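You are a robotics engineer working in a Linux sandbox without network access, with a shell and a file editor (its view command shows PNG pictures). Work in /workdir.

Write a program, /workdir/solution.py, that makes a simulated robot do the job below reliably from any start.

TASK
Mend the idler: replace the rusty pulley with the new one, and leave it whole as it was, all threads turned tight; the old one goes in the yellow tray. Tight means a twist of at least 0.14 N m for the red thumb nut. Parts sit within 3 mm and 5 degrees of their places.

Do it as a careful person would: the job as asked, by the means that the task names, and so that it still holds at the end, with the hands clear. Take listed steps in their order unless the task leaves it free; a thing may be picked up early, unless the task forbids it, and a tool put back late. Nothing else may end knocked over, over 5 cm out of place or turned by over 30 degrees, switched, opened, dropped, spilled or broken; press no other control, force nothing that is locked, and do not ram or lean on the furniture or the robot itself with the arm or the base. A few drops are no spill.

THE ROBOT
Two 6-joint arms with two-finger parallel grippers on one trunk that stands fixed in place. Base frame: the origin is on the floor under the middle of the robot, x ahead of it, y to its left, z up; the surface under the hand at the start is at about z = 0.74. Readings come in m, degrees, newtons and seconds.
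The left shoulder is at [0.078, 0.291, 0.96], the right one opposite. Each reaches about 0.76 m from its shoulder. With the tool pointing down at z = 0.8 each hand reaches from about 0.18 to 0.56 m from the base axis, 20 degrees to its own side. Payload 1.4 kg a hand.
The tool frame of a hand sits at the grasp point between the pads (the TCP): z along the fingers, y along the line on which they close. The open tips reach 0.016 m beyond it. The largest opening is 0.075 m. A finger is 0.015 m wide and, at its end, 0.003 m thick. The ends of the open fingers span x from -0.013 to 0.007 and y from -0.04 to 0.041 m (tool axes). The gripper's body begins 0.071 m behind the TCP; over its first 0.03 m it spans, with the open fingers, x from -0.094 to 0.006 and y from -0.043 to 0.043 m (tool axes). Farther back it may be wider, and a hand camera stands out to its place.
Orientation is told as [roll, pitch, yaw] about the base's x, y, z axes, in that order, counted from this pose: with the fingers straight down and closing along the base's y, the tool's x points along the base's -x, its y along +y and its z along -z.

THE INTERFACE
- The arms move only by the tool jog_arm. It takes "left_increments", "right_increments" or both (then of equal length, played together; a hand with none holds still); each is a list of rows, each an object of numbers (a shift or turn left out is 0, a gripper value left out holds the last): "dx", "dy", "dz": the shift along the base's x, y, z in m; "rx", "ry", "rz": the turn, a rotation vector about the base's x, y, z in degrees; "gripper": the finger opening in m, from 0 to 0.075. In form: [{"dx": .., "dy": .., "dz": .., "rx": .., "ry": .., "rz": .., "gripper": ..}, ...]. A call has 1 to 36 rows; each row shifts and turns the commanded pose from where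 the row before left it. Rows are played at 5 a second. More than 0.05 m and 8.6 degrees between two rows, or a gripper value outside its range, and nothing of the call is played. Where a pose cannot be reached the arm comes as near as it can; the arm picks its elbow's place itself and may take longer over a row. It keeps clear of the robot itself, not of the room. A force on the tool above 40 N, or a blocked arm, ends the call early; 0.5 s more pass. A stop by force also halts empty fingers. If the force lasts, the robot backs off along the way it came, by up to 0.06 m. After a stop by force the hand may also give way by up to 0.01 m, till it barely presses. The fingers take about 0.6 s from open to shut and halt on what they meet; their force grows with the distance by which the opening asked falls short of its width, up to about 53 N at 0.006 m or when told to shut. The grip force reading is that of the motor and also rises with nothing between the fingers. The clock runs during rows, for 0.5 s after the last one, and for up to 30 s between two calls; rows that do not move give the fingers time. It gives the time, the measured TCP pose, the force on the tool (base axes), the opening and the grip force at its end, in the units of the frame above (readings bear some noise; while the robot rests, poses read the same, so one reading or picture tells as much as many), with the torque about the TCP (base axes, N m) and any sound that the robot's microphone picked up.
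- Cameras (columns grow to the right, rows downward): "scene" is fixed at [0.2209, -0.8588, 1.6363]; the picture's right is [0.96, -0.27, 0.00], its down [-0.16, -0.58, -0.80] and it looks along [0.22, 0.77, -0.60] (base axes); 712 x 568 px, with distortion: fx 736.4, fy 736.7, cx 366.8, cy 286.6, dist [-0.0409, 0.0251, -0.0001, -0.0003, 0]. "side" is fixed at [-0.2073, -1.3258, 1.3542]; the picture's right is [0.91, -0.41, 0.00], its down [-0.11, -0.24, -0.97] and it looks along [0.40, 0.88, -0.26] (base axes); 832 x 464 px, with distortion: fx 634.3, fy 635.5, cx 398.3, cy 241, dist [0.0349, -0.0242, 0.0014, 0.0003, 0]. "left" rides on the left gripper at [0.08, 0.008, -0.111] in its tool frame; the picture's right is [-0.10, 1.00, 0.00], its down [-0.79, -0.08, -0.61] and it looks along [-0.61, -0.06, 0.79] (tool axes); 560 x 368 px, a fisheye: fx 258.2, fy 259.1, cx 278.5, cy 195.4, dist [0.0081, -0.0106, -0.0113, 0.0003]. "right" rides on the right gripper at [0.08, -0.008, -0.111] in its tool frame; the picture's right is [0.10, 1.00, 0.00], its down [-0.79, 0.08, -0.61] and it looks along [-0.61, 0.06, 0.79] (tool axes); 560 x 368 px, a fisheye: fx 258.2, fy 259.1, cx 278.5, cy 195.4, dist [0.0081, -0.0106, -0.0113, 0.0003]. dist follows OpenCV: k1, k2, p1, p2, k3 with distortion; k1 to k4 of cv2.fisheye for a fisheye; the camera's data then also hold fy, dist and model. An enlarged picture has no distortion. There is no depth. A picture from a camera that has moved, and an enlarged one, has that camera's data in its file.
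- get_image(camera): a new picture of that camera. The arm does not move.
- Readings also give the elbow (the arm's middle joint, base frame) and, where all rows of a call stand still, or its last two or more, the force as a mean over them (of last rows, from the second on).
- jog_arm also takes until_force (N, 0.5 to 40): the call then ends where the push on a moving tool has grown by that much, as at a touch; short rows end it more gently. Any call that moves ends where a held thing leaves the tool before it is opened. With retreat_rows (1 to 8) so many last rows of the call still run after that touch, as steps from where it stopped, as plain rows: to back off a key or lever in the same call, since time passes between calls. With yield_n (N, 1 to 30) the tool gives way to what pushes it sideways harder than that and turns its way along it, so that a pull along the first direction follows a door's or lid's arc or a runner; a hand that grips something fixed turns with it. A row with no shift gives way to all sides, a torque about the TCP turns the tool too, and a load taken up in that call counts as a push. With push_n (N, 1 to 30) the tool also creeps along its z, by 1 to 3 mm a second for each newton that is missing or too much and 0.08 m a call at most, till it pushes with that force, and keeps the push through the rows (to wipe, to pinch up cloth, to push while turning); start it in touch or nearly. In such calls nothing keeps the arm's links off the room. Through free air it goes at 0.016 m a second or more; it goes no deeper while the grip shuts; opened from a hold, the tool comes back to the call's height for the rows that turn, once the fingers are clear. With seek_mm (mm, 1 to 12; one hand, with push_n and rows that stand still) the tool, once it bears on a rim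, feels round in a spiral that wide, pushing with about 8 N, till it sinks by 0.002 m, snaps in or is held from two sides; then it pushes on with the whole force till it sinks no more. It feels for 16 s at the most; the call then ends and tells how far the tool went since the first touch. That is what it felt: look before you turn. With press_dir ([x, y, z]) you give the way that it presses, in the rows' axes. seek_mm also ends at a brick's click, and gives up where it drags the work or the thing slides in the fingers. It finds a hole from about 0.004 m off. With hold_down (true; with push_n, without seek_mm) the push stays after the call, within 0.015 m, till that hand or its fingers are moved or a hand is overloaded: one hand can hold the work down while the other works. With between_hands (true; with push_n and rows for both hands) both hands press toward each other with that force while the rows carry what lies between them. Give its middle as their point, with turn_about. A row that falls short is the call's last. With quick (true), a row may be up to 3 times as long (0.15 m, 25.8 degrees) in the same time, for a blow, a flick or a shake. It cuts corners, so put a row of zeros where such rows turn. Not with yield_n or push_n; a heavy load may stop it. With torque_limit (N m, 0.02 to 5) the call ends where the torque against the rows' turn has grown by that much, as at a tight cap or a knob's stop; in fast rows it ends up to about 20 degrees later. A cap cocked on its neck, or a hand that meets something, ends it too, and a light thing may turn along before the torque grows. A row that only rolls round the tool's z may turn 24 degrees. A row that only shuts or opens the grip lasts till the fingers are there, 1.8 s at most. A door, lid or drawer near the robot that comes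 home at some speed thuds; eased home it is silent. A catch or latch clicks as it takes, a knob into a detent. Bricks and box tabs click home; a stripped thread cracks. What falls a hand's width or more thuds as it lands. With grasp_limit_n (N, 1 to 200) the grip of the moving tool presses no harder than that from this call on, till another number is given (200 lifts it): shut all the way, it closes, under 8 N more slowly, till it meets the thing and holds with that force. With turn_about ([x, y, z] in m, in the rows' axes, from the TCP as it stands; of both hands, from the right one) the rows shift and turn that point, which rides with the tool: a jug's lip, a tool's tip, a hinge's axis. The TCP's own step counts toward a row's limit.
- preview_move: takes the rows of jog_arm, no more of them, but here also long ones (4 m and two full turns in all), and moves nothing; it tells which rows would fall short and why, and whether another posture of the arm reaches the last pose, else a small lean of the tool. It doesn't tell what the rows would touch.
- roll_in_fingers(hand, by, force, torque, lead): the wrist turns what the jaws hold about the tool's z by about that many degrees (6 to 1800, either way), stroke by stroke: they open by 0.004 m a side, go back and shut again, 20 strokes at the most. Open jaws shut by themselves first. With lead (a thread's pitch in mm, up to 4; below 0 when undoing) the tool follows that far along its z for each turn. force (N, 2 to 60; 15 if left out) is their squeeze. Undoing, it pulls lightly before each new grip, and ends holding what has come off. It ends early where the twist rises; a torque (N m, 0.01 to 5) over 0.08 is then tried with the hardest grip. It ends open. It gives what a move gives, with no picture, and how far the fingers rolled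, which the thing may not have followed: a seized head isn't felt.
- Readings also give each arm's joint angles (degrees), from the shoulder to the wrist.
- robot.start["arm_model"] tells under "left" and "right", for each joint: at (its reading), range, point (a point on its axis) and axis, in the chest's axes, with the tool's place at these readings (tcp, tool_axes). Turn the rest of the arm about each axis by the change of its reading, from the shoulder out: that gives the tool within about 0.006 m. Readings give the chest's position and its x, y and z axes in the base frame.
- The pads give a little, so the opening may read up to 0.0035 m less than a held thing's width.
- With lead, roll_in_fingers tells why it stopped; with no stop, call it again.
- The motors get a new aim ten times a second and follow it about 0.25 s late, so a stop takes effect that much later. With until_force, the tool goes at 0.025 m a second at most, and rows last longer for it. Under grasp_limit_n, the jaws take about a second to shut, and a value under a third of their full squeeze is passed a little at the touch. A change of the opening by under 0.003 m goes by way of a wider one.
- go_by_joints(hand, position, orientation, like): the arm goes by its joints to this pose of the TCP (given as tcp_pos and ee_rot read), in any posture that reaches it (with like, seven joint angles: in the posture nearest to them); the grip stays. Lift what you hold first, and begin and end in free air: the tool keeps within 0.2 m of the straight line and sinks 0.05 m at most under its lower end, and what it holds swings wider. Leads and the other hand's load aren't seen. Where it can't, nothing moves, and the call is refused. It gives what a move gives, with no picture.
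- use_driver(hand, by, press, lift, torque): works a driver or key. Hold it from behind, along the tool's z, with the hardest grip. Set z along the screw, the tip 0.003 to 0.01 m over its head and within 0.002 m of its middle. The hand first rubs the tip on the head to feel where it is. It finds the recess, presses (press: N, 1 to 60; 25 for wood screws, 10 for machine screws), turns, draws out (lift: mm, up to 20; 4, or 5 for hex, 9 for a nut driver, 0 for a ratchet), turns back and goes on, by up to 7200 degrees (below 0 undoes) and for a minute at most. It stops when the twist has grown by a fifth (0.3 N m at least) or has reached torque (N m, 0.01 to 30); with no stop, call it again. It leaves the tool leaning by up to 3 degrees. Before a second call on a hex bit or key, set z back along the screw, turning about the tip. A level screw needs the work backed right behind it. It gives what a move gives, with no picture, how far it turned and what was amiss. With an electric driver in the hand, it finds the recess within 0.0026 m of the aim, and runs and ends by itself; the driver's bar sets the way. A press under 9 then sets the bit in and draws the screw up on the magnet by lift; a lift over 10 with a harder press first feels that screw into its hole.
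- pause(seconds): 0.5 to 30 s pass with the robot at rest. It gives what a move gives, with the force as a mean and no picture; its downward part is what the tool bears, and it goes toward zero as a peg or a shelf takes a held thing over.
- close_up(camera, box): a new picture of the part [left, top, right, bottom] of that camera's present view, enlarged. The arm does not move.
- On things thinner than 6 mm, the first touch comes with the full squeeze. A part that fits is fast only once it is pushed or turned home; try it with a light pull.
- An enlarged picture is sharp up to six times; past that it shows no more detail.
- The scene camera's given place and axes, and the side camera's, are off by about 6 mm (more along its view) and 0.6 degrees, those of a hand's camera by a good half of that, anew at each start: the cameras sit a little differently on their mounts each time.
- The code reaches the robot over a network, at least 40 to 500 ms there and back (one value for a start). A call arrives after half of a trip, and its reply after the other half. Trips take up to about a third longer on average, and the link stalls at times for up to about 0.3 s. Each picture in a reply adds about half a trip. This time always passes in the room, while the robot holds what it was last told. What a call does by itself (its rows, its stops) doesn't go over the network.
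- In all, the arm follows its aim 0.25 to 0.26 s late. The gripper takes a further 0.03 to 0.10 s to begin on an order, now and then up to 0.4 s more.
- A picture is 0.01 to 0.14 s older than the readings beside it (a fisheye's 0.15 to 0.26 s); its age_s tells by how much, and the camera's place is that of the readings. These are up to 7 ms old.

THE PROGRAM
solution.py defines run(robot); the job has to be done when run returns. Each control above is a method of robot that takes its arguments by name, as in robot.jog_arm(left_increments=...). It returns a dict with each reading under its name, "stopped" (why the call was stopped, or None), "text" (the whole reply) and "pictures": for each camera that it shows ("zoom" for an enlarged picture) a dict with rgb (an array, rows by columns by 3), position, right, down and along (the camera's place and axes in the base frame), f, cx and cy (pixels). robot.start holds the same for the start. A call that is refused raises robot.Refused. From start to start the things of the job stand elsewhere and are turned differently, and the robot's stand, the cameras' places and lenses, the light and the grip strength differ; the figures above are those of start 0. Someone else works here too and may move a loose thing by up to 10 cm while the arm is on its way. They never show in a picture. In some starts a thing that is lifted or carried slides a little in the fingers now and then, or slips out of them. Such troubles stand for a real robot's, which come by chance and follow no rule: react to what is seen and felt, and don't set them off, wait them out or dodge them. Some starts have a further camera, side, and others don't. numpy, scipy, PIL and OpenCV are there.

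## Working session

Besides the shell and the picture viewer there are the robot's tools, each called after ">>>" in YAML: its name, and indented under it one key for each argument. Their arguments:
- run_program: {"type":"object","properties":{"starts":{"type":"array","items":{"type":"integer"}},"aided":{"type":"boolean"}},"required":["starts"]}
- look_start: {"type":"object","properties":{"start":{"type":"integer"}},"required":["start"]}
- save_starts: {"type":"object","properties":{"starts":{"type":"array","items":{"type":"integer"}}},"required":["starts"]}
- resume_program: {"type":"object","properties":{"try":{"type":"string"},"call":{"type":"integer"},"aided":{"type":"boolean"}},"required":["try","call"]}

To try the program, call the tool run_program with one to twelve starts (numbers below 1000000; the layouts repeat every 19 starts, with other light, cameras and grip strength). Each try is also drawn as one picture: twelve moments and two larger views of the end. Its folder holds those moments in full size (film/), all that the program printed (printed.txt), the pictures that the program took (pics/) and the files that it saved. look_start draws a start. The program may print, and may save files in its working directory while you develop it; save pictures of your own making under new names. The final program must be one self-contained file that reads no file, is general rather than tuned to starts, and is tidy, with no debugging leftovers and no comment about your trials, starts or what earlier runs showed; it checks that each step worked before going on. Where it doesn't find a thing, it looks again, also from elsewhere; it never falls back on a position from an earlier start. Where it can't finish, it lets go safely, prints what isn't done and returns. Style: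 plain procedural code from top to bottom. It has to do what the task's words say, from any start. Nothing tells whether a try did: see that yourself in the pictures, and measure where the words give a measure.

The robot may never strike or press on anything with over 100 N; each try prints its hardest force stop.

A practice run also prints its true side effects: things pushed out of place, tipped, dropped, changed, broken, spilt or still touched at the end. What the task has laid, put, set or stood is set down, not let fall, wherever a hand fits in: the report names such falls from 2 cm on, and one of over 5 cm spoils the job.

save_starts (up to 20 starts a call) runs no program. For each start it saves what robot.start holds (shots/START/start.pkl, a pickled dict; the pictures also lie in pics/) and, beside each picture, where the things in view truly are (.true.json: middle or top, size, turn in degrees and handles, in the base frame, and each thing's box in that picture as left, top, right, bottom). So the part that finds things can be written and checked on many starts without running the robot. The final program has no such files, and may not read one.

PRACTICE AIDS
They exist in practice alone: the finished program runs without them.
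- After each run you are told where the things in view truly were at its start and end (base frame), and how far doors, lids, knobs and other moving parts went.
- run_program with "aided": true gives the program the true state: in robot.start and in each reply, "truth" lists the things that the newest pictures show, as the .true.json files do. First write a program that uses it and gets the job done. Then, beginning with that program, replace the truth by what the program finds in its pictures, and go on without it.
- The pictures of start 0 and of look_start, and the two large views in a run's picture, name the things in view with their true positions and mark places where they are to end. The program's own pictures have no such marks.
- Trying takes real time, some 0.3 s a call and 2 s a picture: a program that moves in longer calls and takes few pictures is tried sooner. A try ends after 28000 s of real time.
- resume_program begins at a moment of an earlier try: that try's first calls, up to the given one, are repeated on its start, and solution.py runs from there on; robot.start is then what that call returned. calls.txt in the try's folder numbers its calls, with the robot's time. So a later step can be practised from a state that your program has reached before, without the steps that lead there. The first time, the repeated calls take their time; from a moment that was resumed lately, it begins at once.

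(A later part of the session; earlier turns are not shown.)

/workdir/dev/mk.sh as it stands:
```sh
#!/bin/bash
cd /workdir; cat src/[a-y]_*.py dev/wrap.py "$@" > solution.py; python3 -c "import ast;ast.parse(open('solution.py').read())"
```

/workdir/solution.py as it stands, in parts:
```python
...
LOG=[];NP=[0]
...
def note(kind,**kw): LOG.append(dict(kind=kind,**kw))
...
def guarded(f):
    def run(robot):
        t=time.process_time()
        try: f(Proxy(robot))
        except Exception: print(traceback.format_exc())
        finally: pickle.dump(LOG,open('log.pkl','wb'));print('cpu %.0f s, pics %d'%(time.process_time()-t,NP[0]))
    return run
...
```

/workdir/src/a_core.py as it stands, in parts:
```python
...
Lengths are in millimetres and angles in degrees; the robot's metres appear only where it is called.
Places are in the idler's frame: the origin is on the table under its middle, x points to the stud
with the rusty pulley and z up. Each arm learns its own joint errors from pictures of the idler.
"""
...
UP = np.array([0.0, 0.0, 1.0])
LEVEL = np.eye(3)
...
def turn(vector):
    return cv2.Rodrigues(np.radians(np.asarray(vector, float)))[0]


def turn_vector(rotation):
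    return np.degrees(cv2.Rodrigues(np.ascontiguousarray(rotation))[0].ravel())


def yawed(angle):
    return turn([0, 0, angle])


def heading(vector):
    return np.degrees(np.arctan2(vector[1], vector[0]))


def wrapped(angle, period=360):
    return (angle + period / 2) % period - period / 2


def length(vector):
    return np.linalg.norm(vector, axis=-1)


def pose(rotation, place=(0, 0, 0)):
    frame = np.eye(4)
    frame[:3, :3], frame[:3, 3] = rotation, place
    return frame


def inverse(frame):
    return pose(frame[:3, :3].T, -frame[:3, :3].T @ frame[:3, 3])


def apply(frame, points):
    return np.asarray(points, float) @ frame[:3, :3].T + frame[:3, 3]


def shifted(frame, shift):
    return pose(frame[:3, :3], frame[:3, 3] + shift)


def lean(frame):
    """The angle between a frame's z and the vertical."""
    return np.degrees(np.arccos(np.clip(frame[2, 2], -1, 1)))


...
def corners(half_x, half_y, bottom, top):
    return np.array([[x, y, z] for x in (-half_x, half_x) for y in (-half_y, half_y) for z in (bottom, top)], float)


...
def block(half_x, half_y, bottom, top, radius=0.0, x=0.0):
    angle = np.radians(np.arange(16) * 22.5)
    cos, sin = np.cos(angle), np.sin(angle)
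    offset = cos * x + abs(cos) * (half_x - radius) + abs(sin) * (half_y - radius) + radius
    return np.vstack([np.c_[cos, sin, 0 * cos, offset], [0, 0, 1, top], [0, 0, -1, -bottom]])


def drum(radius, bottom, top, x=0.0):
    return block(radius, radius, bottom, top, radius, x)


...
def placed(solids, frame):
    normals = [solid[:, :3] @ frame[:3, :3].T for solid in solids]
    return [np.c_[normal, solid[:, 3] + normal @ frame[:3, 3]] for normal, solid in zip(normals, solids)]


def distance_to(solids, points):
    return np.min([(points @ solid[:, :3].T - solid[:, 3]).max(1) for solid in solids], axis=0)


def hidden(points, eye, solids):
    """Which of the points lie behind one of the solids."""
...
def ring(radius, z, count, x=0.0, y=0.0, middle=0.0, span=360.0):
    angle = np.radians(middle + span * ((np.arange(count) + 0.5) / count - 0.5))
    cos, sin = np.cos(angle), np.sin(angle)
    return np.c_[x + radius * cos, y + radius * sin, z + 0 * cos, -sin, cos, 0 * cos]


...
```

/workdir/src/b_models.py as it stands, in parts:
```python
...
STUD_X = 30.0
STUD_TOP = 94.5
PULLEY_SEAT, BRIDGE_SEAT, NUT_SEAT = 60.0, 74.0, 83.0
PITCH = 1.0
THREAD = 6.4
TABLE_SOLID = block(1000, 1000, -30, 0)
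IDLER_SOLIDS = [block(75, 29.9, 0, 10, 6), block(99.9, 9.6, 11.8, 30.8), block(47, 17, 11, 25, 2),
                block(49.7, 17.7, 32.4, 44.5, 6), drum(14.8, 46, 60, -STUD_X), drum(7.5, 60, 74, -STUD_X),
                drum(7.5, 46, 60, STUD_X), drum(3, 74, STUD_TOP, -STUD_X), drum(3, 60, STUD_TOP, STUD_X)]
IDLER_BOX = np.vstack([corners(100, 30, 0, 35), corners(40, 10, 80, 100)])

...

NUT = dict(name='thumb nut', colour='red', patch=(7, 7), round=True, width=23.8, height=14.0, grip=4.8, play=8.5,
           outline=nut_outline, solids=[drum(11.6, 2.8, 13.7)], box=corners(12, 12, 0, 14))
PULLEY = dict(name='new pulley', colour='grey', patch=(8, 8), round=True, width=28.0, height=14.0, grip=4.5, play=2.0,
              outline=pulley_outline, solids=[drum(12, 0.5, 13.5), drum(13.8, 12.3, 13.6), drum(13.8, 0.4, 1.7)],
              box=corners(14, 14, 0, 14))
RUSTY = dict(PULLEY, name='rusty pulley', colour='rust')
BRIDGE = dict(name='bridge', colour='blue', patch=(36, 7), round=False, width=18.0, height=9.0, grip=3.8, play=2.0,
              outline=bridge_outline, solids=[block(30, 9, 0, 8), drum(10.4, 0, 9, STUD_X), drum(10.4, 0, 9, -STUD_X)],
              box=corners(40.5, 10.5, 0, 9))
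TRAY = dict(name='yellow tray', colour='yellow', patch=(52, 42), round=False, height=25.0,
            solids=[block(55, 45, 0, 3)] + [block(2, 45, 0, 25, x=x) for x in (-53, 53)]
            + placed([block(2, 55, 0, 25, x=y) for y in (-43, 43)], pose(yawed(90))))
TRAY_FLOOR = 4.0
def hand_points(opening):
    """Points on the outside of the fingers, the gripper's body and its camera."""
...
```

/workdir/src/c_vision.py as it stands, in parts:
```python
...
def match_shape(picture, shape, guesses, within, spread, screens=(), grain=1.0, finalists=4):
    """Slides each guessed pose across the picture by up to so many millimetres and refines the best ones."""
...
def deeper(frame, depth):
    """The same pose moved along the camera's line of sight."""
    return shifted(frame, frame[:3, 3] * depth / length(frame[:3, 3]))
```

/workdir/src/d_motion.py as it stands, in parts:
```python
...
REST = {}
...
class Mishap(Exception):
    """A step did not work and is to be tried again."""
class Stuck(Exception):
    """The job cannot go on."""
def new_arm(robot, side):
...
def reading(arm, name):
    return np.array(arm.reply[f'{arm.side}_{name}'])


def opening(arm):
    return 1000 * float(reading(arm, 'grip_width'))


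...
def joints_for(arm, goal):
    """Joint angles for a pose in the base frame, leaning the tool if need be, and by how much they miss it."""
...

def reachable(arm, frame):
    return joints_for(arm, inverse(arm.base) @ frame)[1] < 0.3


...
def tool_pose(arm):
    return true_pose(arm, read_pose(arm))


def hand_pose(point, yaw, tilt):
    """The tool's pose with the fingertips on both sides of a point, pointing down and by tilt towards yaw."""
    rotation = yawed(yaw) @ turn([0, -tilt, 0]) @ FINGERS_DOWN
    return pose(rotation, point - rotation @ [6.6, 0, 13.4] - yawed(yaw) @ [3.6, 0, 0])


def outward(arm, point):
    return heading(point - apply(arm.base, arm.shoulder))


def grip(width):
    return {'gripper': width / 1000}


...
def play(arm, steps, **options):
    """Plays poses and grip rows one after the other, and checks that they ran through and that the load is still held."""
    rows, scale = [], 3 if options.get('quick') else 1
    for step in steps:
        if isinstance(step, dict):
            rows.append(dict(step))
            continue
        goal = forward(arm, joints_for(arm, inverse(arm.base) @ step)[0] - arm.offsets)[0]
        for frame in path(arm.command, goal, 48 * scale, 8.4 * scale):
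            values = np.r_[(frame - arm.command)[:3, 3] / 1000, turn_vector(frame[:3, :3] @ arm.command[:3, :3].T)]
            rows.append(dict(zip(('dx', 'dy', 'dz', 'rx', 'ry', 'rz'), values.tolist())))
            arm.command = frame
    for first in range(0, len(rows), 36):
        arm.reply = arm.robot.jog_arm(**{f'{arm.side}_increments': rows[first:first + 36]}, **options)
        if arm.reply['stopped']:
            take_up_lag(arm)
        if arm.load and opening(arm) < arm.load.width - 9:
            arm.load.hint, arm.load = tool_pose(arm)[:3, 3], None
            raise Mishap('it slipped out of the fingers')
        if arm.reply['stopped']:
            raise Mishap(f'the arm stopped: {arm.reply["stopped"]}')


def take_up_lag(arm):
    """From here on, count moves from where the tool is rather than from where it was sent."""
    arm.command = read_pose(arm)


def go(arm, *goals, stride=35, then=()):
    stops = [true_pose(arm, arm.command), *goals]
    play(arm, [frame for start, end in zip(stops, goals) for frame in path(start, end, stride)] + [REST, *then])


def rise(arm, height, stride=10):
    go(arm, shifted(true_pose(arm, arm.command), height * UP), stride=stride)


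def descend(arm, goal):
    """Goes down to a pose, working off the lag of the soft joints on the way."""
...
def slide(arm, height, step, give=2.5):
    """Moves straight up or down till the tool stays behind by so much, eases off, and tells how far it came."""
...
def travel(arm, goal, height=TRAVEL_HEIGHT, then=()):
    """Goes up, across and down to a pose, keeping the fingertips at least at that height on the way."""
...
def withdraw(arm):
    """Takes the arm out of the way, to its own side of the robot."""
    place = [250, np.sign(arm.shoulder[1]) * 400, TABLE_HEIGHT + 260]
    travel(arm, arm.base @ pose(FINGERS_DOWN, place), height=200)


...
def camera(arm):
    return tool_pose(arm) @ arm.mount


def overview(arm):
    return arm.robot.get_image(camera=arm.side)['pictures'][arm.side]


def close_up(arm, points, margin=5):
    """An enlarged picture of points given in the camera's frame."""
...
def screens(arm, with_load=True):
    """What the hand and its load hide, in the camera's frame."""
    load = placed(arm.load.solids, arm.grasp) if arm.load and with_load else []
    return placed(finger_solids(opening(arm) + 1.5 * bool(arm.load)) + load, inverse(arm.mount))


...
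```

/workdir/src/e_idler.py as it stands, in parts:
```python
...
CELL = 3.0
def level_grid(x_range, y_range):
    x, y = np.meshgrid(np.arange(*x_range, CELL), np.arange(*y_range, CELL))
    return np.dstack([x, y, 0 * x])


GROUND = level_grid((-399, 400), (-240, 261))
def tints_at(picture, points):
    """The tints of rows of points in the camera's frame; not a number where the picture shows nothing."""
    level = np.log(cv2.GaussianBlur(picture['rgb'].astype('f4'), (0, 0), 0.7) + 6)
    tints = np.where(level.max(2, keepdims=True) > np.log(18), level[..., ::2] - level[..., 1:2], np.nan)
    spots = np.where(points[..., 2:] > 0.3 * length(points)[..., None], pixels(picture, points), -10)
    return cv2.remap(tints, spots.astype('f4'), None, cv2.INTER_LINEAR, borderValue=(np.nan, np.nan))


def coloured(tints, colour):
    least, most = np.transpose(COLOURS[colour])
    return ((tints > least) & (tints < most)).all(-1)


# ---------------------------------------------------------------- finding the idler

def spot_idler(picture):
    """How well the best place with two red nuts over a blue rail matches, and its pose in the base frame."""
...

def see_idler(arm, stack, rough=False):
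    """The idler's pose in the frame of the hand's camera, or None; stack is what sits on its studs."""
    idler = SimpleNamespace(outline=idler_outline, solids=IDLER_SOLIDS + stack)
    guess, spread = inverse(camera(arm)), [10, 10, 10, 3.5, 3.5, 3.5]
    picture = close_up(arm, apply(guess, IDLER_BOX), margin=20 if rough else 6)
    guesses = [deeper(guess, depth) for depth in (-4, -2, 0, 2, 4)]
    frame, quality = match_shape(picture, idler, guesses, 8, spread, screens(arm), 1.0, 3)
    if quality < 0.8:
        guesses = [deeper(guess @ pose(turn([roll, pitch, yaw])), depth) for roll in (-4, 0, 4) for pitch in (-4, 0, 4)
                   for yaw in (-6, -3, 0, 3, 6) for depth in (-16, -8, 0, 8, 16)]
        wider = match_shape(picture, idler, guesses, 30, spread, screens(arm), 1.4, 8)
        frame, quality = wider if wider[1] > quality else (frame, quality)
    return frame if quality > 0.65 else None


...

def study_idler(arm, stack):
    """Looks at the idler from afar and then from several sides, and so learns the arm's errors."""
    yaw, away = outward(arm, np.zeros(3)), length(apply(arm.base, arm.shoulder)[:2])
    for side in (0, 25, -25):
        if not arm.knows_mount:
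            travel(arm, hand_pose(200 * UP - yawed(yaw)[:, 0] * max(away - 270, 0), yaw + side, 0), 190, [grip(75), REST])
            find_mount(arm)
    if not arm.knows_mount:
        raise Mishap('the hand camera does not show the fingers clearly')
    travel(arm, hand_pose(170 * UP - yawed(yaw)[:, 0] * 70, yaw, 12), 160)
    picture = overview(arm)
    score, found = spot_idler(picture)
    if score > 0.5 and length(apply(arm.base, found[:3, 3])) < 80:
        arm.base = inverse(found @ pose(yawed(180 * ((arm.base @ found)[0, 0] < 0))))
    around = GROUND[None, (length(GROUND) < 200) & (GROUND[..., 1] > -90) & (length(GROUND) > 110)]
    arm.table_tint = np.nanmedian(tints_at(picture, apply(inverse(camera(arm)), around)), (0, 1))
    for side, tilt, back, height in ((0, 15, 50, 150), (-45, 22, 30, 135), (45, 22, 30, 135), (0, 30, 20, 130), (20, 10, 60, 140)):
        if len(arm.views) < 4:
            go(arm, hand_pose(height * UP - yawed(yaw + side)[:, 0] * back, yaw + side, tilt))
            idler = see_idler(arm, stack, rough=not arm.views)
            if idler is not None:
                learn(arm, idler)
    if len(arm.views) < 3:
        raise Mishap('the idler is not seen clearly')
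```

```bash
cd /workdir; python3 - <<'EOF'
p='src/a_core.py';s=open(p).read()
s=s.replace('''Places are in the idler's frame: the origin is on the table under its middle, x points to the stud
with the rusty pulley and z up. Each arm learns its own joint errors from pictures of the idler.''','''Places are in the idler's frame: the origin is on the table under its middle, x runs along its rail,
y towards the robot and z up. Each arm learns its own joint errors from pictures of the idler.''')
open(p,'w').write(s)
p='src/b_models.py';s=open(p).read()
a=s.index('IDLER_SOLIDS');b=s.index('IDLER_BOX')
s=s[:a]+'''IDLER_SOLIDS = [block(75, 29.9, 0, 10, 6), block(99.9, 9.6, 11.8, 30.8), block(47, 17, 11, 25, 2), block(49.7, 17.7, 32.4, 44.5, 6)]
IDLER_SOLIDS += [drum(*size, x) for size in ((14.8, 46, 60), (7.5, 60, 72), (3, 72, STUD_TOP)) for x in (-STUD_X, STUD_X)]
'''+s[b:]
open(p,'w').write(s)
p='src/e_idler.py';s=open(p).read()
s=s.replace("def see_idler(arm, stack, rough=False):\n    \"\"\"The idler's pose in the frame of the hand's camera, or None; stack is what sits on its studs.\"\"\"\n    idler = SimpleNamespace(outline=idler_outline, solids=IDLER_SOLIDS + stack)",
"def see_idler(job, arm, rough=False):\n    \"\"\"The idler's pose in the frame of the hand's camera, or None.\"\"\"\n    idler = SimpleNamespace(outline=idler_outline, solids=IDLER_SOLIDS + solids_of(job, margin=1))")
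s=s.replace("def study_idler(arm, stack):","def study_idler(job, arm):").replace("see_idler(arm, stack, rough=not arm.views)","see_idler(job, arm, rough=not arm.views)")
s=s.replace('''# ---------------------------------------------------------------- finding the idler
''','''# ---------------------------------------------------------------- the things of the job

def new_job(robot):
    """A thing's frame is its pose, or None while it is held or not known; its hint is where to look for it first."""
    def thing(shape, x=0.0, z=0.0, seated=True):
        seat = pose(LEVEL, [x, 0, z])
        return SimpleNamespace(**shape, seat=seat, frame=seat if seated else None, hint=np.array([0.0, 100, 0]))
    job = SimpleNamespace(robot=robot, arms=[new_arm(robot, side) for side in ('left', 'right')], arm=None,
                          nuts=[thing(NUT, x, NUT_SEAT) for x in (STUD_X, -STUD_X)], bridge=thing(BRIDGE, 0, BRIDGE_SEAT),
                          rusty=thing(RUSTY, STUD_X, PULLEY_SEAT), new=thing(PULLEY, STUD_X, PULLEY_SEAT, seated=False),
                          tray=thing(TRAY, seated=False), bare=np.zeros(GROUND.shape[:2], bool))
    job.things = [*job.nuts, job.bridge, job.rusty, job.new, job.tray]
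    return job


def solids_of(job, but=None, margin=0):
    known = [thing for thing in job.things if thing.frame is not None and thing is not but]
    return [solid + [0, 0, 0, margin] for thing in known for solid in placed(thing.solids, thing.frame)]


def forget(thing):
    if thing.frame is not None:
        thing.hint, thing.frame = thing.frame[:3, 3], None


def whereabouts(job, part):
    """Whether a part is on the 'idler' in its place, in the 'tray', on the 'table' or 'elsewhere'."""
    off, middle = inverse(part.seat) @ part.frame, apply(part.frame, part.height / 2 * UP)
    if length(off[:2, 3]) < 2.5 and length(off[:2, 0] - [1, 0]) < (9 if part.round else 0.07) and lean(off) < 5 and off[2, 3] < part.play:
        return 'idler'
    if middle[2] > 22:
        return 'elsewhere'
    return 'tray' if (abs(apply(inverse(job.tray.frame), middle)[:2]) < job.tray.patch).all() else 'table'


# ---------------------------------------------------------------- finding the idler
''')
s+='''def use(job, arm):
    """Makes this the working arm, with the other one out of its way."""
    if job.arm is not arm:
        withdraw(job.arms[arm is job.arms[0]])
        job.arm = arm
    if len(arm.views) < 3:
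        study_idler(job, arm)
        for other in job.arms:
            other.base = other.base if other.views else arm.base


def find_idler(job):
    """Finds the idler in any camera's picture, if need be in new ones with the arms drawn aside."""
    pictures = job.robot.start['pictures']
    score, found = max(map(spot_idler, pictures.values()), key=lambda entry: entry[0]) if 'scene' not in pictures else spot_idler(pictures['scene'])
    if score < 1:
        for arm in job.arms:
            withdraw(arm)
        pictures = [job.robot.get_image(camera=name)['pictures'][name] for name in pictures]
        score, found = max(map(spot_idler, pictures), key=lambda entry: entry[0])
    if score < 0.5:
        raise Stuck('the idler is not found')
    for arm in job.arms:
        arm.base = inverse(found @ pose(yawed(180 * (found[:2, 1] @ found[:2, 3] > 0))))


def find_rust(job):
    """Tells from the colour of their rims on which stud the rusty pulley sits."""
    arm = min(job.arms, key=lambda arm: length(apply(arm.base, arm.shoulder) - [-10, 0, 0]))
    use(job, arm)
    travel(arm, hand_pose([0, 50, 130], -90, 25))
    idler = take_bearings(job, arm)
    picture, eye = close_up(arm, apply(idler, corners(50, 20, 45, 90))), inverse(idler)[:3, 3]
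    rims = {x: [ring(12.5, z, 20, x, middle=heading(eye - [x, 0, 0]), span=150)[:, :3] for z in (62, 65, 68)] for x in (STUD_X, -STUD_X)}
    rust = {x: coloured(tints_at(picture, apply(idler, rim)) - arm.table_tint, 'rust').mean() for x, rim in rims.items()}
    x = max(rust, key=rust.get)
    if rust[x] < rust[-x] + 0.2:
        raise Mishap('no rusty pulley is seen under the bridge')
    job.rusty.frame = job.rusty.seat = job.new.seat = pose(LEVEL, [x, 0, PULLEY_SEAT])


def take_bearings(job, arm):
    """Corrects the arm's reckoning by a look at the idler, and gives the idler's pose in the camera's frame."""
    idler = see_idler(job, arm)
    if idler is None:
        raise Mishap('the idler is not seen clearly')
    arm.base = shifted(arm.base, NUT_SEAT * UP - apply(camera(arm) @ idler, NUT_SEAT * UP))
    return idler


'''
s=s.replace("    score, found = max(map(spot_idler, pictures.values()), key=lambda entry: entry[0]) if 'scene' not in pictures else spot_idler(pictures['scene'])","    score, found = spot_idler(pictures['scene'])")
s=s.replace("length(apply(arm.base, arm.shoulder) - [-10, 0, 0])","length(apply(arm.base, arm.shoulder))")
open(p,'w').write(s)
EOF
cat > src/f_loose.py <<'EOF'
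# ---------------------------------------------------------------- finding loose things

VIEWPOINTS = np.array([[x, y, 200.0] for x, y in ((0, 140), (0, 20), (170, 90), (-170, 90), (140, -20), (-140, -20), (280, 70), (-280, 70))])


def blinds(job, arm, view, but=None, margin=0):
    """All that is known to stand in the way of the camera's view, in its frame."""
    return screens(arm) + placed(IDLER_SOLIDS + solids_of(job, but, margin), view)


def survey(job, arm, thing):
    """Takes a picture of the table, notes where it is bare, and gives its tints at the height of the thing."""
    picture, view = overview(arm), inverse(camera(arm))
    seen = apply(view, GROUND + min(0.7 * thing.height, 18) * UP)
    tints = tints_at(picture, seen) - arm.table_tint
    shown = ~np.isnan(tints[..., 0])
    shown[shown] = ~hidden(seen[shown], np.zeros(3), [solid + [0, 0, 0, 2] for solid in blinds(job, arm, view, thing)])
    job.bare[shown] = coloured(tints, 'bare')[shown]
    return np.where(shown[..., None], tints, np.nan)


def likely_places(tints, thing):
    """The poses, best first, at which a patch of the thing's colour and size lies on free ground."""
    own = coloured(tints, thing.colour)
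    evidence = own.astype('f4') - (~own & (coloured(tints, 'bare') | coloured(tints, 'yellow')))
    cells, yaws, scores = level_grid((-90, 91), (-90, 91)), [0] if thing.round else range(0, 180, 6), []
    for yaw in yaws:
        beyond = (abs(cells @ yawed(yaw))[..., :2] - thing.patch).max(-1)
        core, rim = beyond < 0, (beyond > 9) & (beyond < 18)
        scores.append(cv2.filter2D(evidence, -1, core / core.sum() - rim / rim.sum(), borderType=cv2.BORDER_CONSTANT))
    score, places = np.max(scores, axis=0), []
    while len(places) < 3 and score.max() > 1.05:
        cell = np.unravel_index(np.where(score > 1.05, score - length(GROUND - thing.hint) / 1500, 0).argmax(), score.shape)
        yaw = yaws[np.argmax([layer[cell] for layer in scores])]
        places.append(pose(yawed(thing.heading + wrapped(yaw - thing.heading, 180)), GROUND[cell]))
        score[length(GROUND - GROUND[cell]) < 30] = 0
    return places


def see_part(job, arm, part, guesses, within, view):
    """The pose in which an enlarged picture shows a part near the guessed ones, or None."""
    picture = close_up(arm, apply(view @ guesses[0], part.box + np.sign(part.box - part.box.mean(0)) * 0.7 * within))
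    spread = [4, 4, 4, 2, 2, 1e-3 if part.round else 4]
    grain = max(0.6, (view @ guesses[0])[2, 3] / 350)
    frame, quality = match_shape(picture, part, [view @ guess for guess in guesses], within, spread, blinds(job, arm, view, part), grain)
    return inverse(view) @ frame if quality > 0.55 else None


def see_on_table(job, arm, part, guess):
    """Looks closely at a part that should lie near a pose on the table or in the tray; tells whether it does."""
    view = inverse(camera(arm))
    guesses = [guess @ pose(yawed(yaw)) for yaw in ([0] if part.round else [0, -6, 6, -12, 12])]
    guesses = [inverse(view) @ deeper(view @ guess, depth) for guess in guesses for depth in (0, -7, 7)]
    frame = see_part(job, arm, part, guesses, 20, view)
    if frame is None or abs(frame[2, 3]) > 0.07 * length((view @ frame)[:3, 3]) + TRAY_FLOOR:
        return False
    part.frame, sight = frame, frame[:3, 3] - camera(arm)[:3, 3]
    floor = TRAY_FLOOR * (job.tray.frame is not None and whereabouts(job, part) == 'tray')
    part.frame = pose(yawed(heading(frame[:, 0])), frame[:3, 3] + sight * (floor - frame[2, 3]) / sight[2])
    return True


def see_on_stud(job, arm, part):
    """Looks closely at a part that should be on its stud, at any height; tells whether it is."""
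    guesses = [shifted(part.seat, height * UP) for height in np.arange(0, STUD_TOP + 2 - part.seat[2, 3], 3)]
    frame = see_part(job, arm, part, guesses, 5, take_bearings(job, arm))
    if frame is not None:
        part.frame = frame
    return frame is not None


def look_for(job, arm, thing):
    """Looks for a thing on the table from where the hand is; tells whether it was found."""
    for place in likely_places(survey(job, arm, thing), thing):
        if thing is job.tray:
            thing.frame = place
            return True
        if see_on_table(job, arm, thing, place):
            return True
    return False


def locate(job, thing):
    """Looks for a thing from one place after another, beginning near where it was last."""
    forget(thing)
    if thing is not job.tray and length(thing.hint[:2] - thing.seat[:2, 3]) < 25:
        travel(job.arm, hand_pose(thing.seat[:3, 3] * [1, 1, 0] + 125 * UP, outward(job.arm, thing.seat[:3, 3]), 22))
        if see_on_stud(job, job.arm, thing):
            return
    for aside in (0, 40, -40):
        for point in sorted(VIEWPOINTS, key=lambda point: length(point - thing.hint)):
            views = [(arm, hand_pose(point, outward(arm, point) + aside, 15)) for arm in job.arms if arm is job.arm or not job.arm.load]
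            arm, view = min(views, key=lambda entry: shortfall(*entry) + 25 * (entry[0] is not job.arm))
            if shortfall(arm, view) < 40:
                use(job, arm)
                travel(arm, view, 190)
                if look_for(job, arm, thing):
                    return
    raise Stuck(f'the {thing.name} is not found')


EOF
cat > src/g_plan.py <<'EOF'
# ---------------------------------------------------------------- choosing how to hold and where to put

SPARE_OPENING = 18.0


def grasps(part):
    """The ways to hold a part, as its pose in the tool's frame, each with what speaks against it."""
    return [(inverse(hand_pose(part.grip * UP, yaw, tilt)), abs(tilt - 22) / 8)
            for tilt in (22, 12, 31, 40, 47) for yaw in ([0] if part.round else [0, 180])]


def stance(job, arm, part, frame, grasp, any_heading):
    """The cost and the pose of the tool that best holds a part by this grasp at this place."""
    solids = [TABLE_SOLID] + IDLER_SOLIDS + solids_of(job, part)
    hand, options = hand_points(part.width + SPARE_OPENING), []
    for yaw in range(0, 360, 12) if any_heading else [0]:
        tool = pose(yawed(yaw) @ frame[:3, :3], frame[:3, 3]) @ inverse(grasp)
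        aside = abs(wrapped(heading(tool[:, 1]) - 90 - outward(arm, frame[:3, 3])))
        if aside < 100:
            points = apply(tool, hand)
            gaps = np.array([distance_to([solid], points).min() for solid in solids])
            column, row = ((points[points[:, 2] < 40] - GROUND[0, 0])[:, :2] / CELL).astype(int).clip(0, np.subtract(job.bare.shape[::-1], 1)).T
            clutter = (~job.bare[row, column]).sum() / 40
            if gaps.min() > 0.3:
                options.append((aside / 30 + (10 - gaps[1:]).clip(0).max() + clutter, tool))
    for cost, tool in sorted(options, key=lambda option: option[0]):
        if shortfall(arm, tool) < 0.3 and shortfall(arm, shifted(tool, 35 * UP)) < 1:
            return cost, tool
    return np.inf, None


def tool_for(job, arm, part, frame, grasp, any_heading):
    tool = stance(job, arm, part, frame, grasp, any_heading)[1]
    if tool is None:
        raise Mishap('the hand does not fit there')
    return tool


def tray_spot(job, arm):
    near = apply(inverse(job.tray.frame) @ arm.base, arm.shoulder)
    return job.tray.frame @ pose(LEVEL, [*near[:2].clip([-15, -8], [15, 8]), TRAY_FLOOR])


def table_spot(job, arm, part, wish):
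    """A pose on the bare table, near the wished place, with room round it for the part and the fingers."""
    taken = distance_to(IDLER_SOLIDS + solids_of(job), GROUND.reshape(-1, 3) + 13 * UP - 5 * UP * (part is None)).reshape(job.bare.shape) < 6
    free = cv2.morphologyEx(job.bare.astype('u1'), cv2.MORPH_CLOSE, np.ones((3, 3))) * ~taken
    room = CELL * cv2.distanceTransform(np.pad(free, 1), cv2.DIST_L2, 5)[1:-1, 1:-1] - part.box[:, 0].max()
    cost = length((GROUND - wish)[..., :2]) + 10 * (35 - room).clip(0) + 3 * (40 - GROUND[..., 1]).clip(0)
    for _ in range(12):
        cell = np.unravel_index(cost.argmin(), cost.shape)
        if room[cell] > 12 and stance(job, arm, part, pose(LEVEL, GROUND[cell]), arm.grasp, True)[0] < 12:
            return pose(LEVEL, GROUND[cell])
        cost[length(GROUND - GROUND[cell]) < 30] = np.inf
    raise Mishap('no free spot is seen on the table')


def plan(job, part, place):
    """The arm and the grasp for taking a part to a place, or to the table if no arm manages the whole way."""
    options = []
    for arm in sorted(job.arms, key=lambda arm: arm is not job.arm):
        for grasp, effort in grasps(part):
            effort += 15 * (arm is not job.arm)
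            if all(effort < option[0] for option in options):
                effort += stance(job, arm, part, part.frame, grasp, part.round)[0]
                goal = {'idler': part.seat, 'tray': tray_spot(job, arm)}.get(place)
                onward = 0 if goal is None else stance(job, arm, part, goal, grasp, part.round)[0]
                options.append((effort + min(onward, 100), arm, grasp, place if onward < 100 else 'table'))
    effort, arm, grasp, place = min(options, key=lambda option: option[0])
    if effort == np.inf:
        raise Stuck(f'no hand gets at the {part.name}')
    return arm, grasp, place


EOF
cat > src/h_handle.py <<'EOF'
# ---------------------------------------------------------------- taking and putting

def see_load(arm):
    """Measures how the held part sits between the fingers."""
    part, guess = arm.load, inverse(arm.mount) @ arm.grasp
    picture, spread = close_up(arm, apply(guess, part.box * 1.3), 12), [4, 4, 4, 6, 6, 1e-3 if part.round else 4]
    fingers = screens(arm, with_load=False)
    frame, quality = match_shape(picture, part, [deeper(guess, depth) for depth in (0, -5, 5)], 9, spread, fingers, 0.6)
    if quality < 0.7:
        axis = inverse(arm.grasp)[:3, 1]
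        guesses = [deeper(guess @ pose(turn(axis * angle)), depth) for angle in range(-32, 33, 8) for depth in (0, -6, 6)]
        frame, quality = max((frame, quality), match_shape(picture, part, guesses, 14, spread, fingers, 0.7, 6), key=lambda fit: fit[1])
    if quality < 0.45:
        raise Mishap('it is not seen clearly between the fingers')
    arm.grasp = arm.mount @ frame


def look_again(job, arm, part):
    """Makes sure, from close above, that a part is where it should be."""
    on_idler = length(part.frame[:2, 3] - part.seat[:2, 3]) < 10 and part.frame[2, 3] > part.seat[2, 3] - 5
    if not (see_on_stud(job, arm, part) if on_idler else see_on_table(job, arm, part, part.frame)):
        forget(part)
        raise Mishap('it is not where it should be')


def resting_pose(job, part):
    """A part's pose, rid of the errors of measuring it where it is known to sit square on its stud."""
    return shifted(part.seat, max(0, part.frame[2, 3] - part.seat[2, 3]) * UP) if whereabouts(job, part) == 'idler' else part.frame


def pick_up(job, arm, part, grasp):
    for _ in range(4):
        expected = part.frame
        tool = tool_for(job, arm, part, resting_pose(job, part), grasp, part.round)
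        travel(arm, shifted(tool, 40 * UP), then=[grip(part.width + SPARE_OPENING), REST])
        look_again(job, arm, part)
        if length((part.frame - expected)[:2, 3]) < 8:
            break
    frame = resting_pose(job, part)
    descend(arm, tool_for(job, arm, part, frame, grasp, part.round))
    play(arm, [grip(0), REST], grasp_limit_n=200)
    forget(part)
    if not -5 < opening(arm) - part.width < 2.5:
        let_go(arm, part)
        raise Mishap('the fingers did not close on it')
    arm.load, arm.grasp = part, inverse(tool_pose(arm)) @ frame
    if frame[2, 3] > part.seat[2, 3] - 5:
        rise(arm, 4)
        height = max(STUD_TOP - frame[2, 3], 6)
        if slide(arm, height, 6, give=4.5) < height - 4.5:
            let_go(arm, part)
            raise Mishap('it does not come off')
    rise(arm, 25)


def let_go(arm, part, frame=None):
    """Opens the fingers and draws them up; frame is where the part should then be."""
    part.frame, part.hint, arm.load = frame, tool_pose(arm)[:3, 3], None
    play(arm, [grip(part.width + SPARE_OPENING), REST])
    rise(arm, 40)


def set_down(job, arm, place):
    """Sets the held part down in the tray or on a free spot of the table."""
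    part = arm.load
    spot = tray_spot(job, arm) if place == 'tray' else table_spot(job, arm, part, part.seat[:3, 3] * [2.5, 0, 0] + [0, 90, 0])
    for _ in range(4):
        travel(arm, shifted(tool_for(job, arm, part, spot, arm.grasp, True), 110 * UP))
        if place == 'table':
            survey(job, arm, part)
        elif not look_for(job, arm, job.tray):
            locate(job, job.tray)
        aimed, spot = spot, tray_spot(job, arm) if place == 'tray' else table_spot(job, arm, part, spot[:3, 3])
        if length((spot - aimed)[:3, 3]) < 25:
            break
    see_load(arm)
    tool = tool_for(job, arm, part, spot, arm.grasp, True)
    go(arm, shifted(tool, 50 * UP), shifted(tool, 8 * UP), stride=15)
    if slide(arm, -17, 2.5) < -14.5:
        raise Mishap('the table is not felt')
    frame = tool_pose(arm) @ arm.grasp
    let_go(arm, part, pose(yawed(heading(frame[:, 0])), [*frame[:2, 3], spot[2, 3]]))
    look_again(job, arm, part)


def line_up(job, arm, tool, goal):
    """Brings the held part, by sight, to a pose just over the studs; gives the tool's pose that does so."""
    for attempt in range(8):
        approach = pose(yawed(2) @ tool[:3, :3], tool[:3, 3] + 10 * UP + 4 * yawed(outward(arm, goal[:3, 3]))[:, 1])
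        go(arm, approach, shifted(tool, 4 * UP), tool, stride=6)
        see_load(arm)
        idler = see_idler(job, arm)
        if idler is None:
            raise Mishap('the idler is not seen clearly')
        seen = inverse(arm.mount @ idler) @ arm.grasp
        askew = np.degrees(np.cross(seen[:3, 2], UP)) if arm.load.round else turn_vector(goal[:3, :3] @ seen[:3, :3].T)
        off = goal[:3, 3] - seen[:3, 3]
        if length(off[:2]) < 0.35 + 0.06 * attempt and abs(off[2]) < 1.2 and length(askew[:2]) < 2 and abs(askew[2]) < 1:
            return tool
        tool = pose(turn(askew) @ seen[:3, :3], goal[:3, 3]) @ inverse(seen) @ tool
        if shortfall(arm, tool) > 2:
            raise Mishap('it sits too far askew in the fingers')
    raise Mishap('it does not come into line with the stud')


def put_on(job, arm):
    """Lowers the held part over its stud as far as it slides."""
    part = arm.load
    over = shifted(part.seat, (STUD_TOP + 2.5 - part.seat[2, 3]) * UP)
    travel(arm, shifted(tool_for(job, arm, part, part.seat, arm.grasp, part.round), (over[2, 3] - part.seat[2, 3] + 20) * UP))
    see_load(arm)
    tool = shifted(tool_for(job, arm, part, part.seat, arm.grasp, part.round), (over[2, 3] - part.seat[2, 3] + 3) * UP)
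    ahead = yawed(heading(tool[:, 1]) - 90)[:, 0]
    for search in (0, 0, 1, -1, 2, -2):
        tool = line_up(job, arm, tool, shifted(over, 0.8 * search * ahead))
        came = slide(arm, -8, 4)
        if came < -5.3:
            break
    else:
        raise Mishap('it does not go over the stud')
    slide(arm, part.seat[2, 3] - over[2, 3] - came - 5, 3 if part in job.nuts else 4, give=2.5 if part in job.nuts else 3.5)
    let_go(arm, part, part.seat)
    look_again(job, arm, part)


EOF
cat > src/i_nuts.py <<'EOF'
# ---------------------------------------------------------------- turning the nuts

SQUEEZE = 36.0
TIGHT = 0.2


def sweep(arm, nut):
    """The hand's tilt and the headings, in rising order, through which this arm can turn a nut."""
    point = nut.seat[:3, 3] + (nut.grip + THREAD) * UP
    yaws = outward(arm, point) + np.arange(-70, 71, 20)
    return max(((tilt, [yaw for yaw in yaws if shortfall(arm, hand_pose(point, yaw, tilt)) < 0.3]) for tilt in (22, 32, 40)),
               key=lambda entry: len(entry[1]))


def nut_height(job, nut):
    """Brings a hand over a nut and measures how far it is above the bridge."""
    arm = max(job.arms, key=lambda arm: min(len(sweep(arm, nut)[1]), 5) + 0.5 * (arm is job.arm))
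    tilt, yaws = sweep(arm, nut)
    if len(yaws) < 2:
        raise Stuck('no hand can turn the thumb nut')
    use(job, arm)
    travel(arm, hand_pose(nut.seat[:3, 3] + 40 * UP, np.mean(yaws), tilt), then=[grip(nut.width + SPARE_OPENING), REST])
    look_again(job, arm, nut)
    if whereabouts(job, nut) != 'idler':
        raise Mishap('it does not sit square on its stud')
    return nut.frame[2, 3] - NUT_SEAT


def spin(arm, nut, travel_by):
    """Turns a nut, stroke by stroke, so that it travels by so much along its stud; above 0 undoes it."""
    undoing = travel_by > 0
    tilt, yaws = sweep(arm, nut)
    yaws = np.array(yaws if undoing else yaws[::-1])
    lead = (yaws - yaws[0]) / 360 * PITCH
    point = np.array([*nut.seat[:2, 3], max(nut.frame[2, 3], NUT_SEAT) + nut.grip])
    go(arm, hand_pose(point + 25 * UP, yaws[0], tilt))
    descend(arm, hand_pose(point, yaws[0], tilt))
    for _ in range(int(np.ceil(travel_by / lead[-1]))):
        forth = [hand_pose(point + (height - 1.5 * (not undoing)) * UP, yaw, tilt) for yaw, height in zip(yaws, lead)]
        point = point + lead[-1] * UP
        back = [hand_pose(point, yaw, tilt) for yaw in yaws[-2::-1]]
        play(arm, [grip(0), *forth, REST, grip(nut.width + 12), *back, REST], quick=True, grasp_limit_n=200 if undoing else SQUEEZE)
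        take_up_lag(arm)


def unscrew(job, nut):
    height = nut_height(job, nut)
    spin(job.arm, nut, max(THREAD - height, 0) + 0.5)
    if nut_height(job, nut) < THREAD - 1:
        raise Mishap('it has not come up far enough')


def twist_at(arm, point, yaw, tilt):
    """Turns the hand to a heading and gives the torque that it feels about the vertical through a point."""
    play(arm, [hand_pose(point, yaw, tilt), REST], quick=True)
    force, torque = (arm.base[:3, :3] @ reading(arm, name) for name in ('ft_force', 'wrist_torque'))
    return (torque + np.cross((tool_pose(arm)[:3, 3] - point) / 1000, force))[2]


def tighten(arm, nut):
    """Turns a nut in short steps till two grips in a row feel it tight; the grip is light enough to slip before the thread suffers."""
    tilt, yaws = sweep(arm, nut)
    point, steps = nut.seat[:3, 3] + (nut.grip + 0.7) * UP, [yaws[-1] - 8, *yaws[-2::-1]]
    go(arm, hand_pose(point + 25 * UP, yaws[-1], tilt))
    descend(arm, hand_pose(point, yaws[-1], tilt))
    idle = [twist_at(arm, point, yaw, tilt) for yaw in steps]
    yaw, turned, was_tight = steps[-1], 0, False
    while turned < 5 * 360:
        play(arm, [grip(nut.width + 12), *(hand_pose(point, back, tilt) for back in yaws if back > yaw), REST], quick=True)
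        take_up_lag(arm)
        if was_tight is None:
            return True
        play(arm, [grip(0), REST], grasp_limit_n=SQUEEZE if turned < 3 * 360 else 200)
        for yaw, friction in zip(steps, idle):
            tight = twist_at(arm, point, yaw, tilt) - friction > TIGHT
            if tight:
                break
        turned += yaws[-1] - yaw
        was_tight = None if tight and was_tight and yaw == steps[0] else tight
    return False


def screw_down(job, nut):
    height = nut_height(job, nut)
    while height > 2.3:
        travel_by = min(height - 1.9, 2.5)
        spin(job.arm, nut, -travel_by)
        before, height = height, nut_height(job, nut)
        if travel_by > 1.5 and before - height < 0.5:
            raise Mishap('its thread does not take')
    tight = tighten(job.arm, nut)
    if abs(nut_height(job, nut)) > 1 or not tight:
        raise Mishap('it is not tight on the bridge')


EOF
cat > src/y_job.py <<'EOF'
# ---------------------------------------------------------------- the job

def free_hand(job):
    """Sets down what the working hand still holds, and opens it."""
    arm = job.arm
    if arm and arm.load:
        set_down(job, arm, 'table')
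    elif arm and opening(arm) < 32:
        play(arm, [grip(42), REST])


def bring(job, part, place):
    """Takes a part from wherever it is to the 'idler', the 'tray' or the 'table', and sees that it is there."""
    for _ in range(4):
        if part.frame is None:
            locate(job, part)
        if whereabouts(job, part) == place:
            return
        if part in job.nuts and whereabouts(job, part) == 'idler':
            unscrew(job, part)
        arm, grasp, next_place = plan(job, part, place)
        use(job, arm)
        pick_up(job, arm, part, grasp)
        if next_place == 'idler':
            put_on(job, arm)
        else:
            set_down(job, arm, next_place)
    raise Mishap(f'it does not get to the {place}')


def fit_nut(job, nut):
    bring(job, nut, 'idler')
    screw_down(job, nut)


def check_tray(job):
    locate(job, job.tray)
    locate(job, job.rusty)
    bring(job, job.rusty, 'tray')


def persist(job, name, action, arguments):
    """Does one step of the job, and begins it anew after each mishap."""
    for _ in range(8):
        try:
            free_hand(job)
            return action(job, *arguments)
        except Mishap as mishap:
            print(f'{name}: {mishap}')
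    raise Stuck('the step failed again and again')


def clear_away(job):
    """Leaves the hand empty and out of the way, whatever has happened."""
    for _ in range(3):
        try:
            free_hand(job)
            if job.arm:
                withdraw(job.arm)
            return
        except (Mishap, Stuck, job.robot.Refused) as trouble:
            print(f'clearing away: {trouble}')


def run(robot):
    job = new_job(robot)
    first, second = job.nuts
    steps = [('find the idler', find_idler), ('find the rusty pulley', find_rust),
             ('find the tray', locate, job.tray), ('find the new pulley', locate, job.new),
             ('take the first nut off', bring, first, 'table'), ('take the second nut off', bring, second, 'table'),
             ('take the bridge off', bring, job.bridge, 'table'), ('put the rusty pulley in the tray', bring, job.rusty, 'tray'),
             ('put the new pulley on', bring, job.new, 'idler'), ('put the bridge on', bring, job.bridge, 'idler'),
             ('screw the first nut tight', fit_nut, first), ('screw the second nut tight', fit_nut, second),
             ('see that the rusty pulley is in the tray', check_tray)]
    try:
        while steps:
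            name, action, *arguments = steps[0]
            persist(job, name, action, arguments)
            steps.pop(0)
        print('The idler is mended.')
    except (Stuck, robot.Refused) as trouble:
        print(f'Stopped: {trouble}. Not done: {", ".join(step[0] for step in steps)}.')
    clear_away(job)
EOF
python3 - <<'EOF'
p='/workdir/src/d_motion.py';s=open(p).read()
s=s.replace('''def reachable(arm, frame):
    return joints_for(arm, inverse(arm.base) @ frame)[1] < 0.3
''','''def shortfall(arm, frame):
    """By about how many millimetres and degrees the arm fails to reach a pose."""
    return joints_for(arm, inverse(arm.base) @ frame)[1]
''')
open(p,'w').write(s)
p='/workdir/src/e_idler.py';s=open(p).read()
s=s.replace('''hint is where to look for it first."""''','''hint is the pose where it was last."""''')
s=s.replace("hint=np.array([0.0, 100, 0]))","hint=pose(LEVEL, [0, 100, 0]))")
s=s.replace("thing.hint, thing.frame = thing.frame[:3, 3], None","thing.hint, thing.frame = thing.frame, None")
open(p,'w').write(s)
p='/workdir/src/d_motion.py';s=open(p).read()
s=s.replace("arm.load.hint, arm.load = tool_pose(arm)[:3, 3], None","arm.load.hint, arm.load = tool_pose(arm) @ arm.grasp, None")
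open(p,'w').write(s)
p='/workdir/src/f_loose.py';s=open(p).read()
s=s.replace("length(GROUND - thing.hint)","length(GROUND - thing.hint[:3, 3])").replace("length(point - thing.hint)","length((point - thing.hint[:3, 3])[:2])")
s=s.replace("length(thing.hint[:2] - thing.seat[:2, 3])","length((thing.hint - thing.seat)[:2, 3])")
s=s.replace("        places.append(pose(yawed(thing.heading + wrapped(yaw - thing.heading, 180)), GROUND[cell]))","        places.append(pose(yawed(yaw + 180 * (yawed(yaw)[:, 0] @ thing.hint[:3, 0] < 0)), GROUND[cell]))")
open(p,'w').write(s)
p='/workdir/src/h_handle.py';s=open(p).read()
s=s.replace("    part.frame, part.hint, arm.load = frame, tool_pose(arm)[:3, 3], None","    part.frame, arm.load = frame, None")
open(p,'w').write(s)
p='/workdir/src/g_plan.py';s=open(p).read()
s=s.replace("    taken = distance_to(IDLER_SOLIDS + solids_of(job), GROUND.reshape(-1, 3) + 13 * UP - 5 * UP * (part is None)).reshape(job.bare.shape) < 6","    taken = distance_to(IDLER_SOLIDS + solids_of(job), GROUND.reshape(-1, 3) + 7 * UP).reshape(job.bare.shape) < 6")
open(p,'w').write(s)
EOF
grep -n " in job.nuts" src/*.py
```

```text
src/h_handle.py:121:    slide(arm, part.seat[2, 3] - over[2, 3] - came - 5, 3 if part in job.nuts else 4, give=2.5 if part in job.nuts else 3.5)
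src/y_job.py:19:        if part in job.nuts and whereabouts(job, part) == 'idler':
```

```bash
cd /workdir; python3 - <<'EOF'
p='src/b_models.py';s=open(p).read()
s=s.replace("round=True, width=23.8","round=True, threaded=True, width=23.8").replace("round=True, width=28.0","round=True, threaded=False, width=28.0").replace("round=False, width=18.0","round=False, threaded=False, width=18.0")
open(p,'w').write(s)
p='src/h_handle.py';s=open(p).read()
s=s.replace("3 if part in job.nuts else 4, give=2.5 if part in job.nuts else 3.5)","3 if part.threaded else 4, give=2.5 if part.threaded else 3.5)")
open(p,'w').write(s)
p='src/y_job.py';s=open(p).read()
s=s.replace("if part in job.nuts and","if part.threaded and")
open(p,'w').write(s)
EOF
cat > dev/full.py <<'EOF'

DEV=open('dev.txt','w',buffering=1);J=[None];_print=print
def say(*a):
    r=J[0].robot if J[0] else None
    t=[e['r']['time_s'] for e in LOG[-40:] if 'r' in e]
    _print('c%d t%.0f'%(r.n if r else 0,t[-1] if t else 0),*a,file=DEV)
def print(*a): _print(*a);say('**',*a)
def brief(x):
    if isinstance(x,SimpleNamespace): return getattr(x,'name',getattr(x,'side',''))
    if isinstance(x,np.ndarray) and x.shape==(4,4): return '<%s y%.0f l%.1f>'%(x[:3,3].round(1),heading(x[:,0]),lean(x))
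    if isinstance(x,(float,np.floating)): return '%.2f'%x
    if isinstance(x,(tuple,list)): return ' '.join(brief(y) for y in x[:4])
    return str(x)
def trace(name,before=False,after=True,args=None):
    f=globals()[name]
    def g(*a,**k):
        s=' '.join(brief(x) for i,x in enumerate(a) if args is None or i in args)
        if before: say('>',name,s)
        r=f(*a,**k)
        if after: say(' ',name,s,'=',brief(r))
        return r
    globals()[name]=g
_new_job=new_job
def new_job(robot): J[0]=_new_job(robot);return J[0]
_match=match_shape
def match_shape(picture,shape,guesses,within,spread,screens=(),*a):
    T,q=_match(picture,shape,guesses,within,spread,screens,*a);name=getattr(shape,'name','idler' if shape.solids else 'fingers')
    arm=J[0].arm
    note('match',id=picture.get('id'),name=name,T=T,q=q,screens=screens,guess=guesses[0],cam=camera(arm),held=arm.load is shape,mount=arm.mount)
    say('    fit',name,'p%s q%.2f'%(picture.get('id'),q),'off',(inverse(guesses[0])@T)[:3,3].round(1),turn_vector((inverse(guesses[0])@T)[:3,:3]).round(1));return T,q
_survey=survey
def survey(job,arm,thing):
    r=_survey(job,arm,thing);note('survey',id=NP[0],name=thing.name,cam=camera(arm),tint=arm.table_tint,tints=r.astype('f2'),bare=np.packbits(job.bare));return r
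_slide=slide
def slide(arm,*a,**k):
    r=_slide(arm,*a,**k);say('  slide',a,k,'came %.1f'%r,'z %.1f'%((tool_pose(arm)@arm.grasp)[2,3]),'F',reading(arm,'ft_force'),'w %.1f'%opening(arm));return r
_persist=persist
def persist(job,name,action,arguments):
    say('=====',name)
    pickle.dump((name,job.robot.n,dump(job)),open('state%02d.pkl'%len([e for e in LOG if e['kind']=='step']),'wb'));note('step',name=name,call=job.robot.n)
    return _persist(job,name,action,arguments)
def dump(job):
    return dict(arms=[{k:v for k,v in vars(a).items() if k not in('robot','load')} for a in job.arms],arm=[a is job.arm for a in job.arms],bare=job.bare,things=[dict(frame=t.frame,hint=t.hint,seat=t.seat) for t in job.things])
for n in ('pick_up','put_on','set_down','spin','tighten','locate','line_up'): trace(n,True,n in('tighten',),(1,2))
for n in ('nut_height','plan','table_spot','likely_places','whereabouts'): trace(n,args=(1,2) if n!='likely_places' else (1,))
trace('twist_at',args=(2,));trace('see_part',args=(2,))
run=guarded(run)
EOF
dev/mk.sh dev/full.py; wc -l solution.py; python3 -m pyflakes solution.py 2>&1 | head
```

```text
1340 solution.py
python3.13: No module named pyflakes
```

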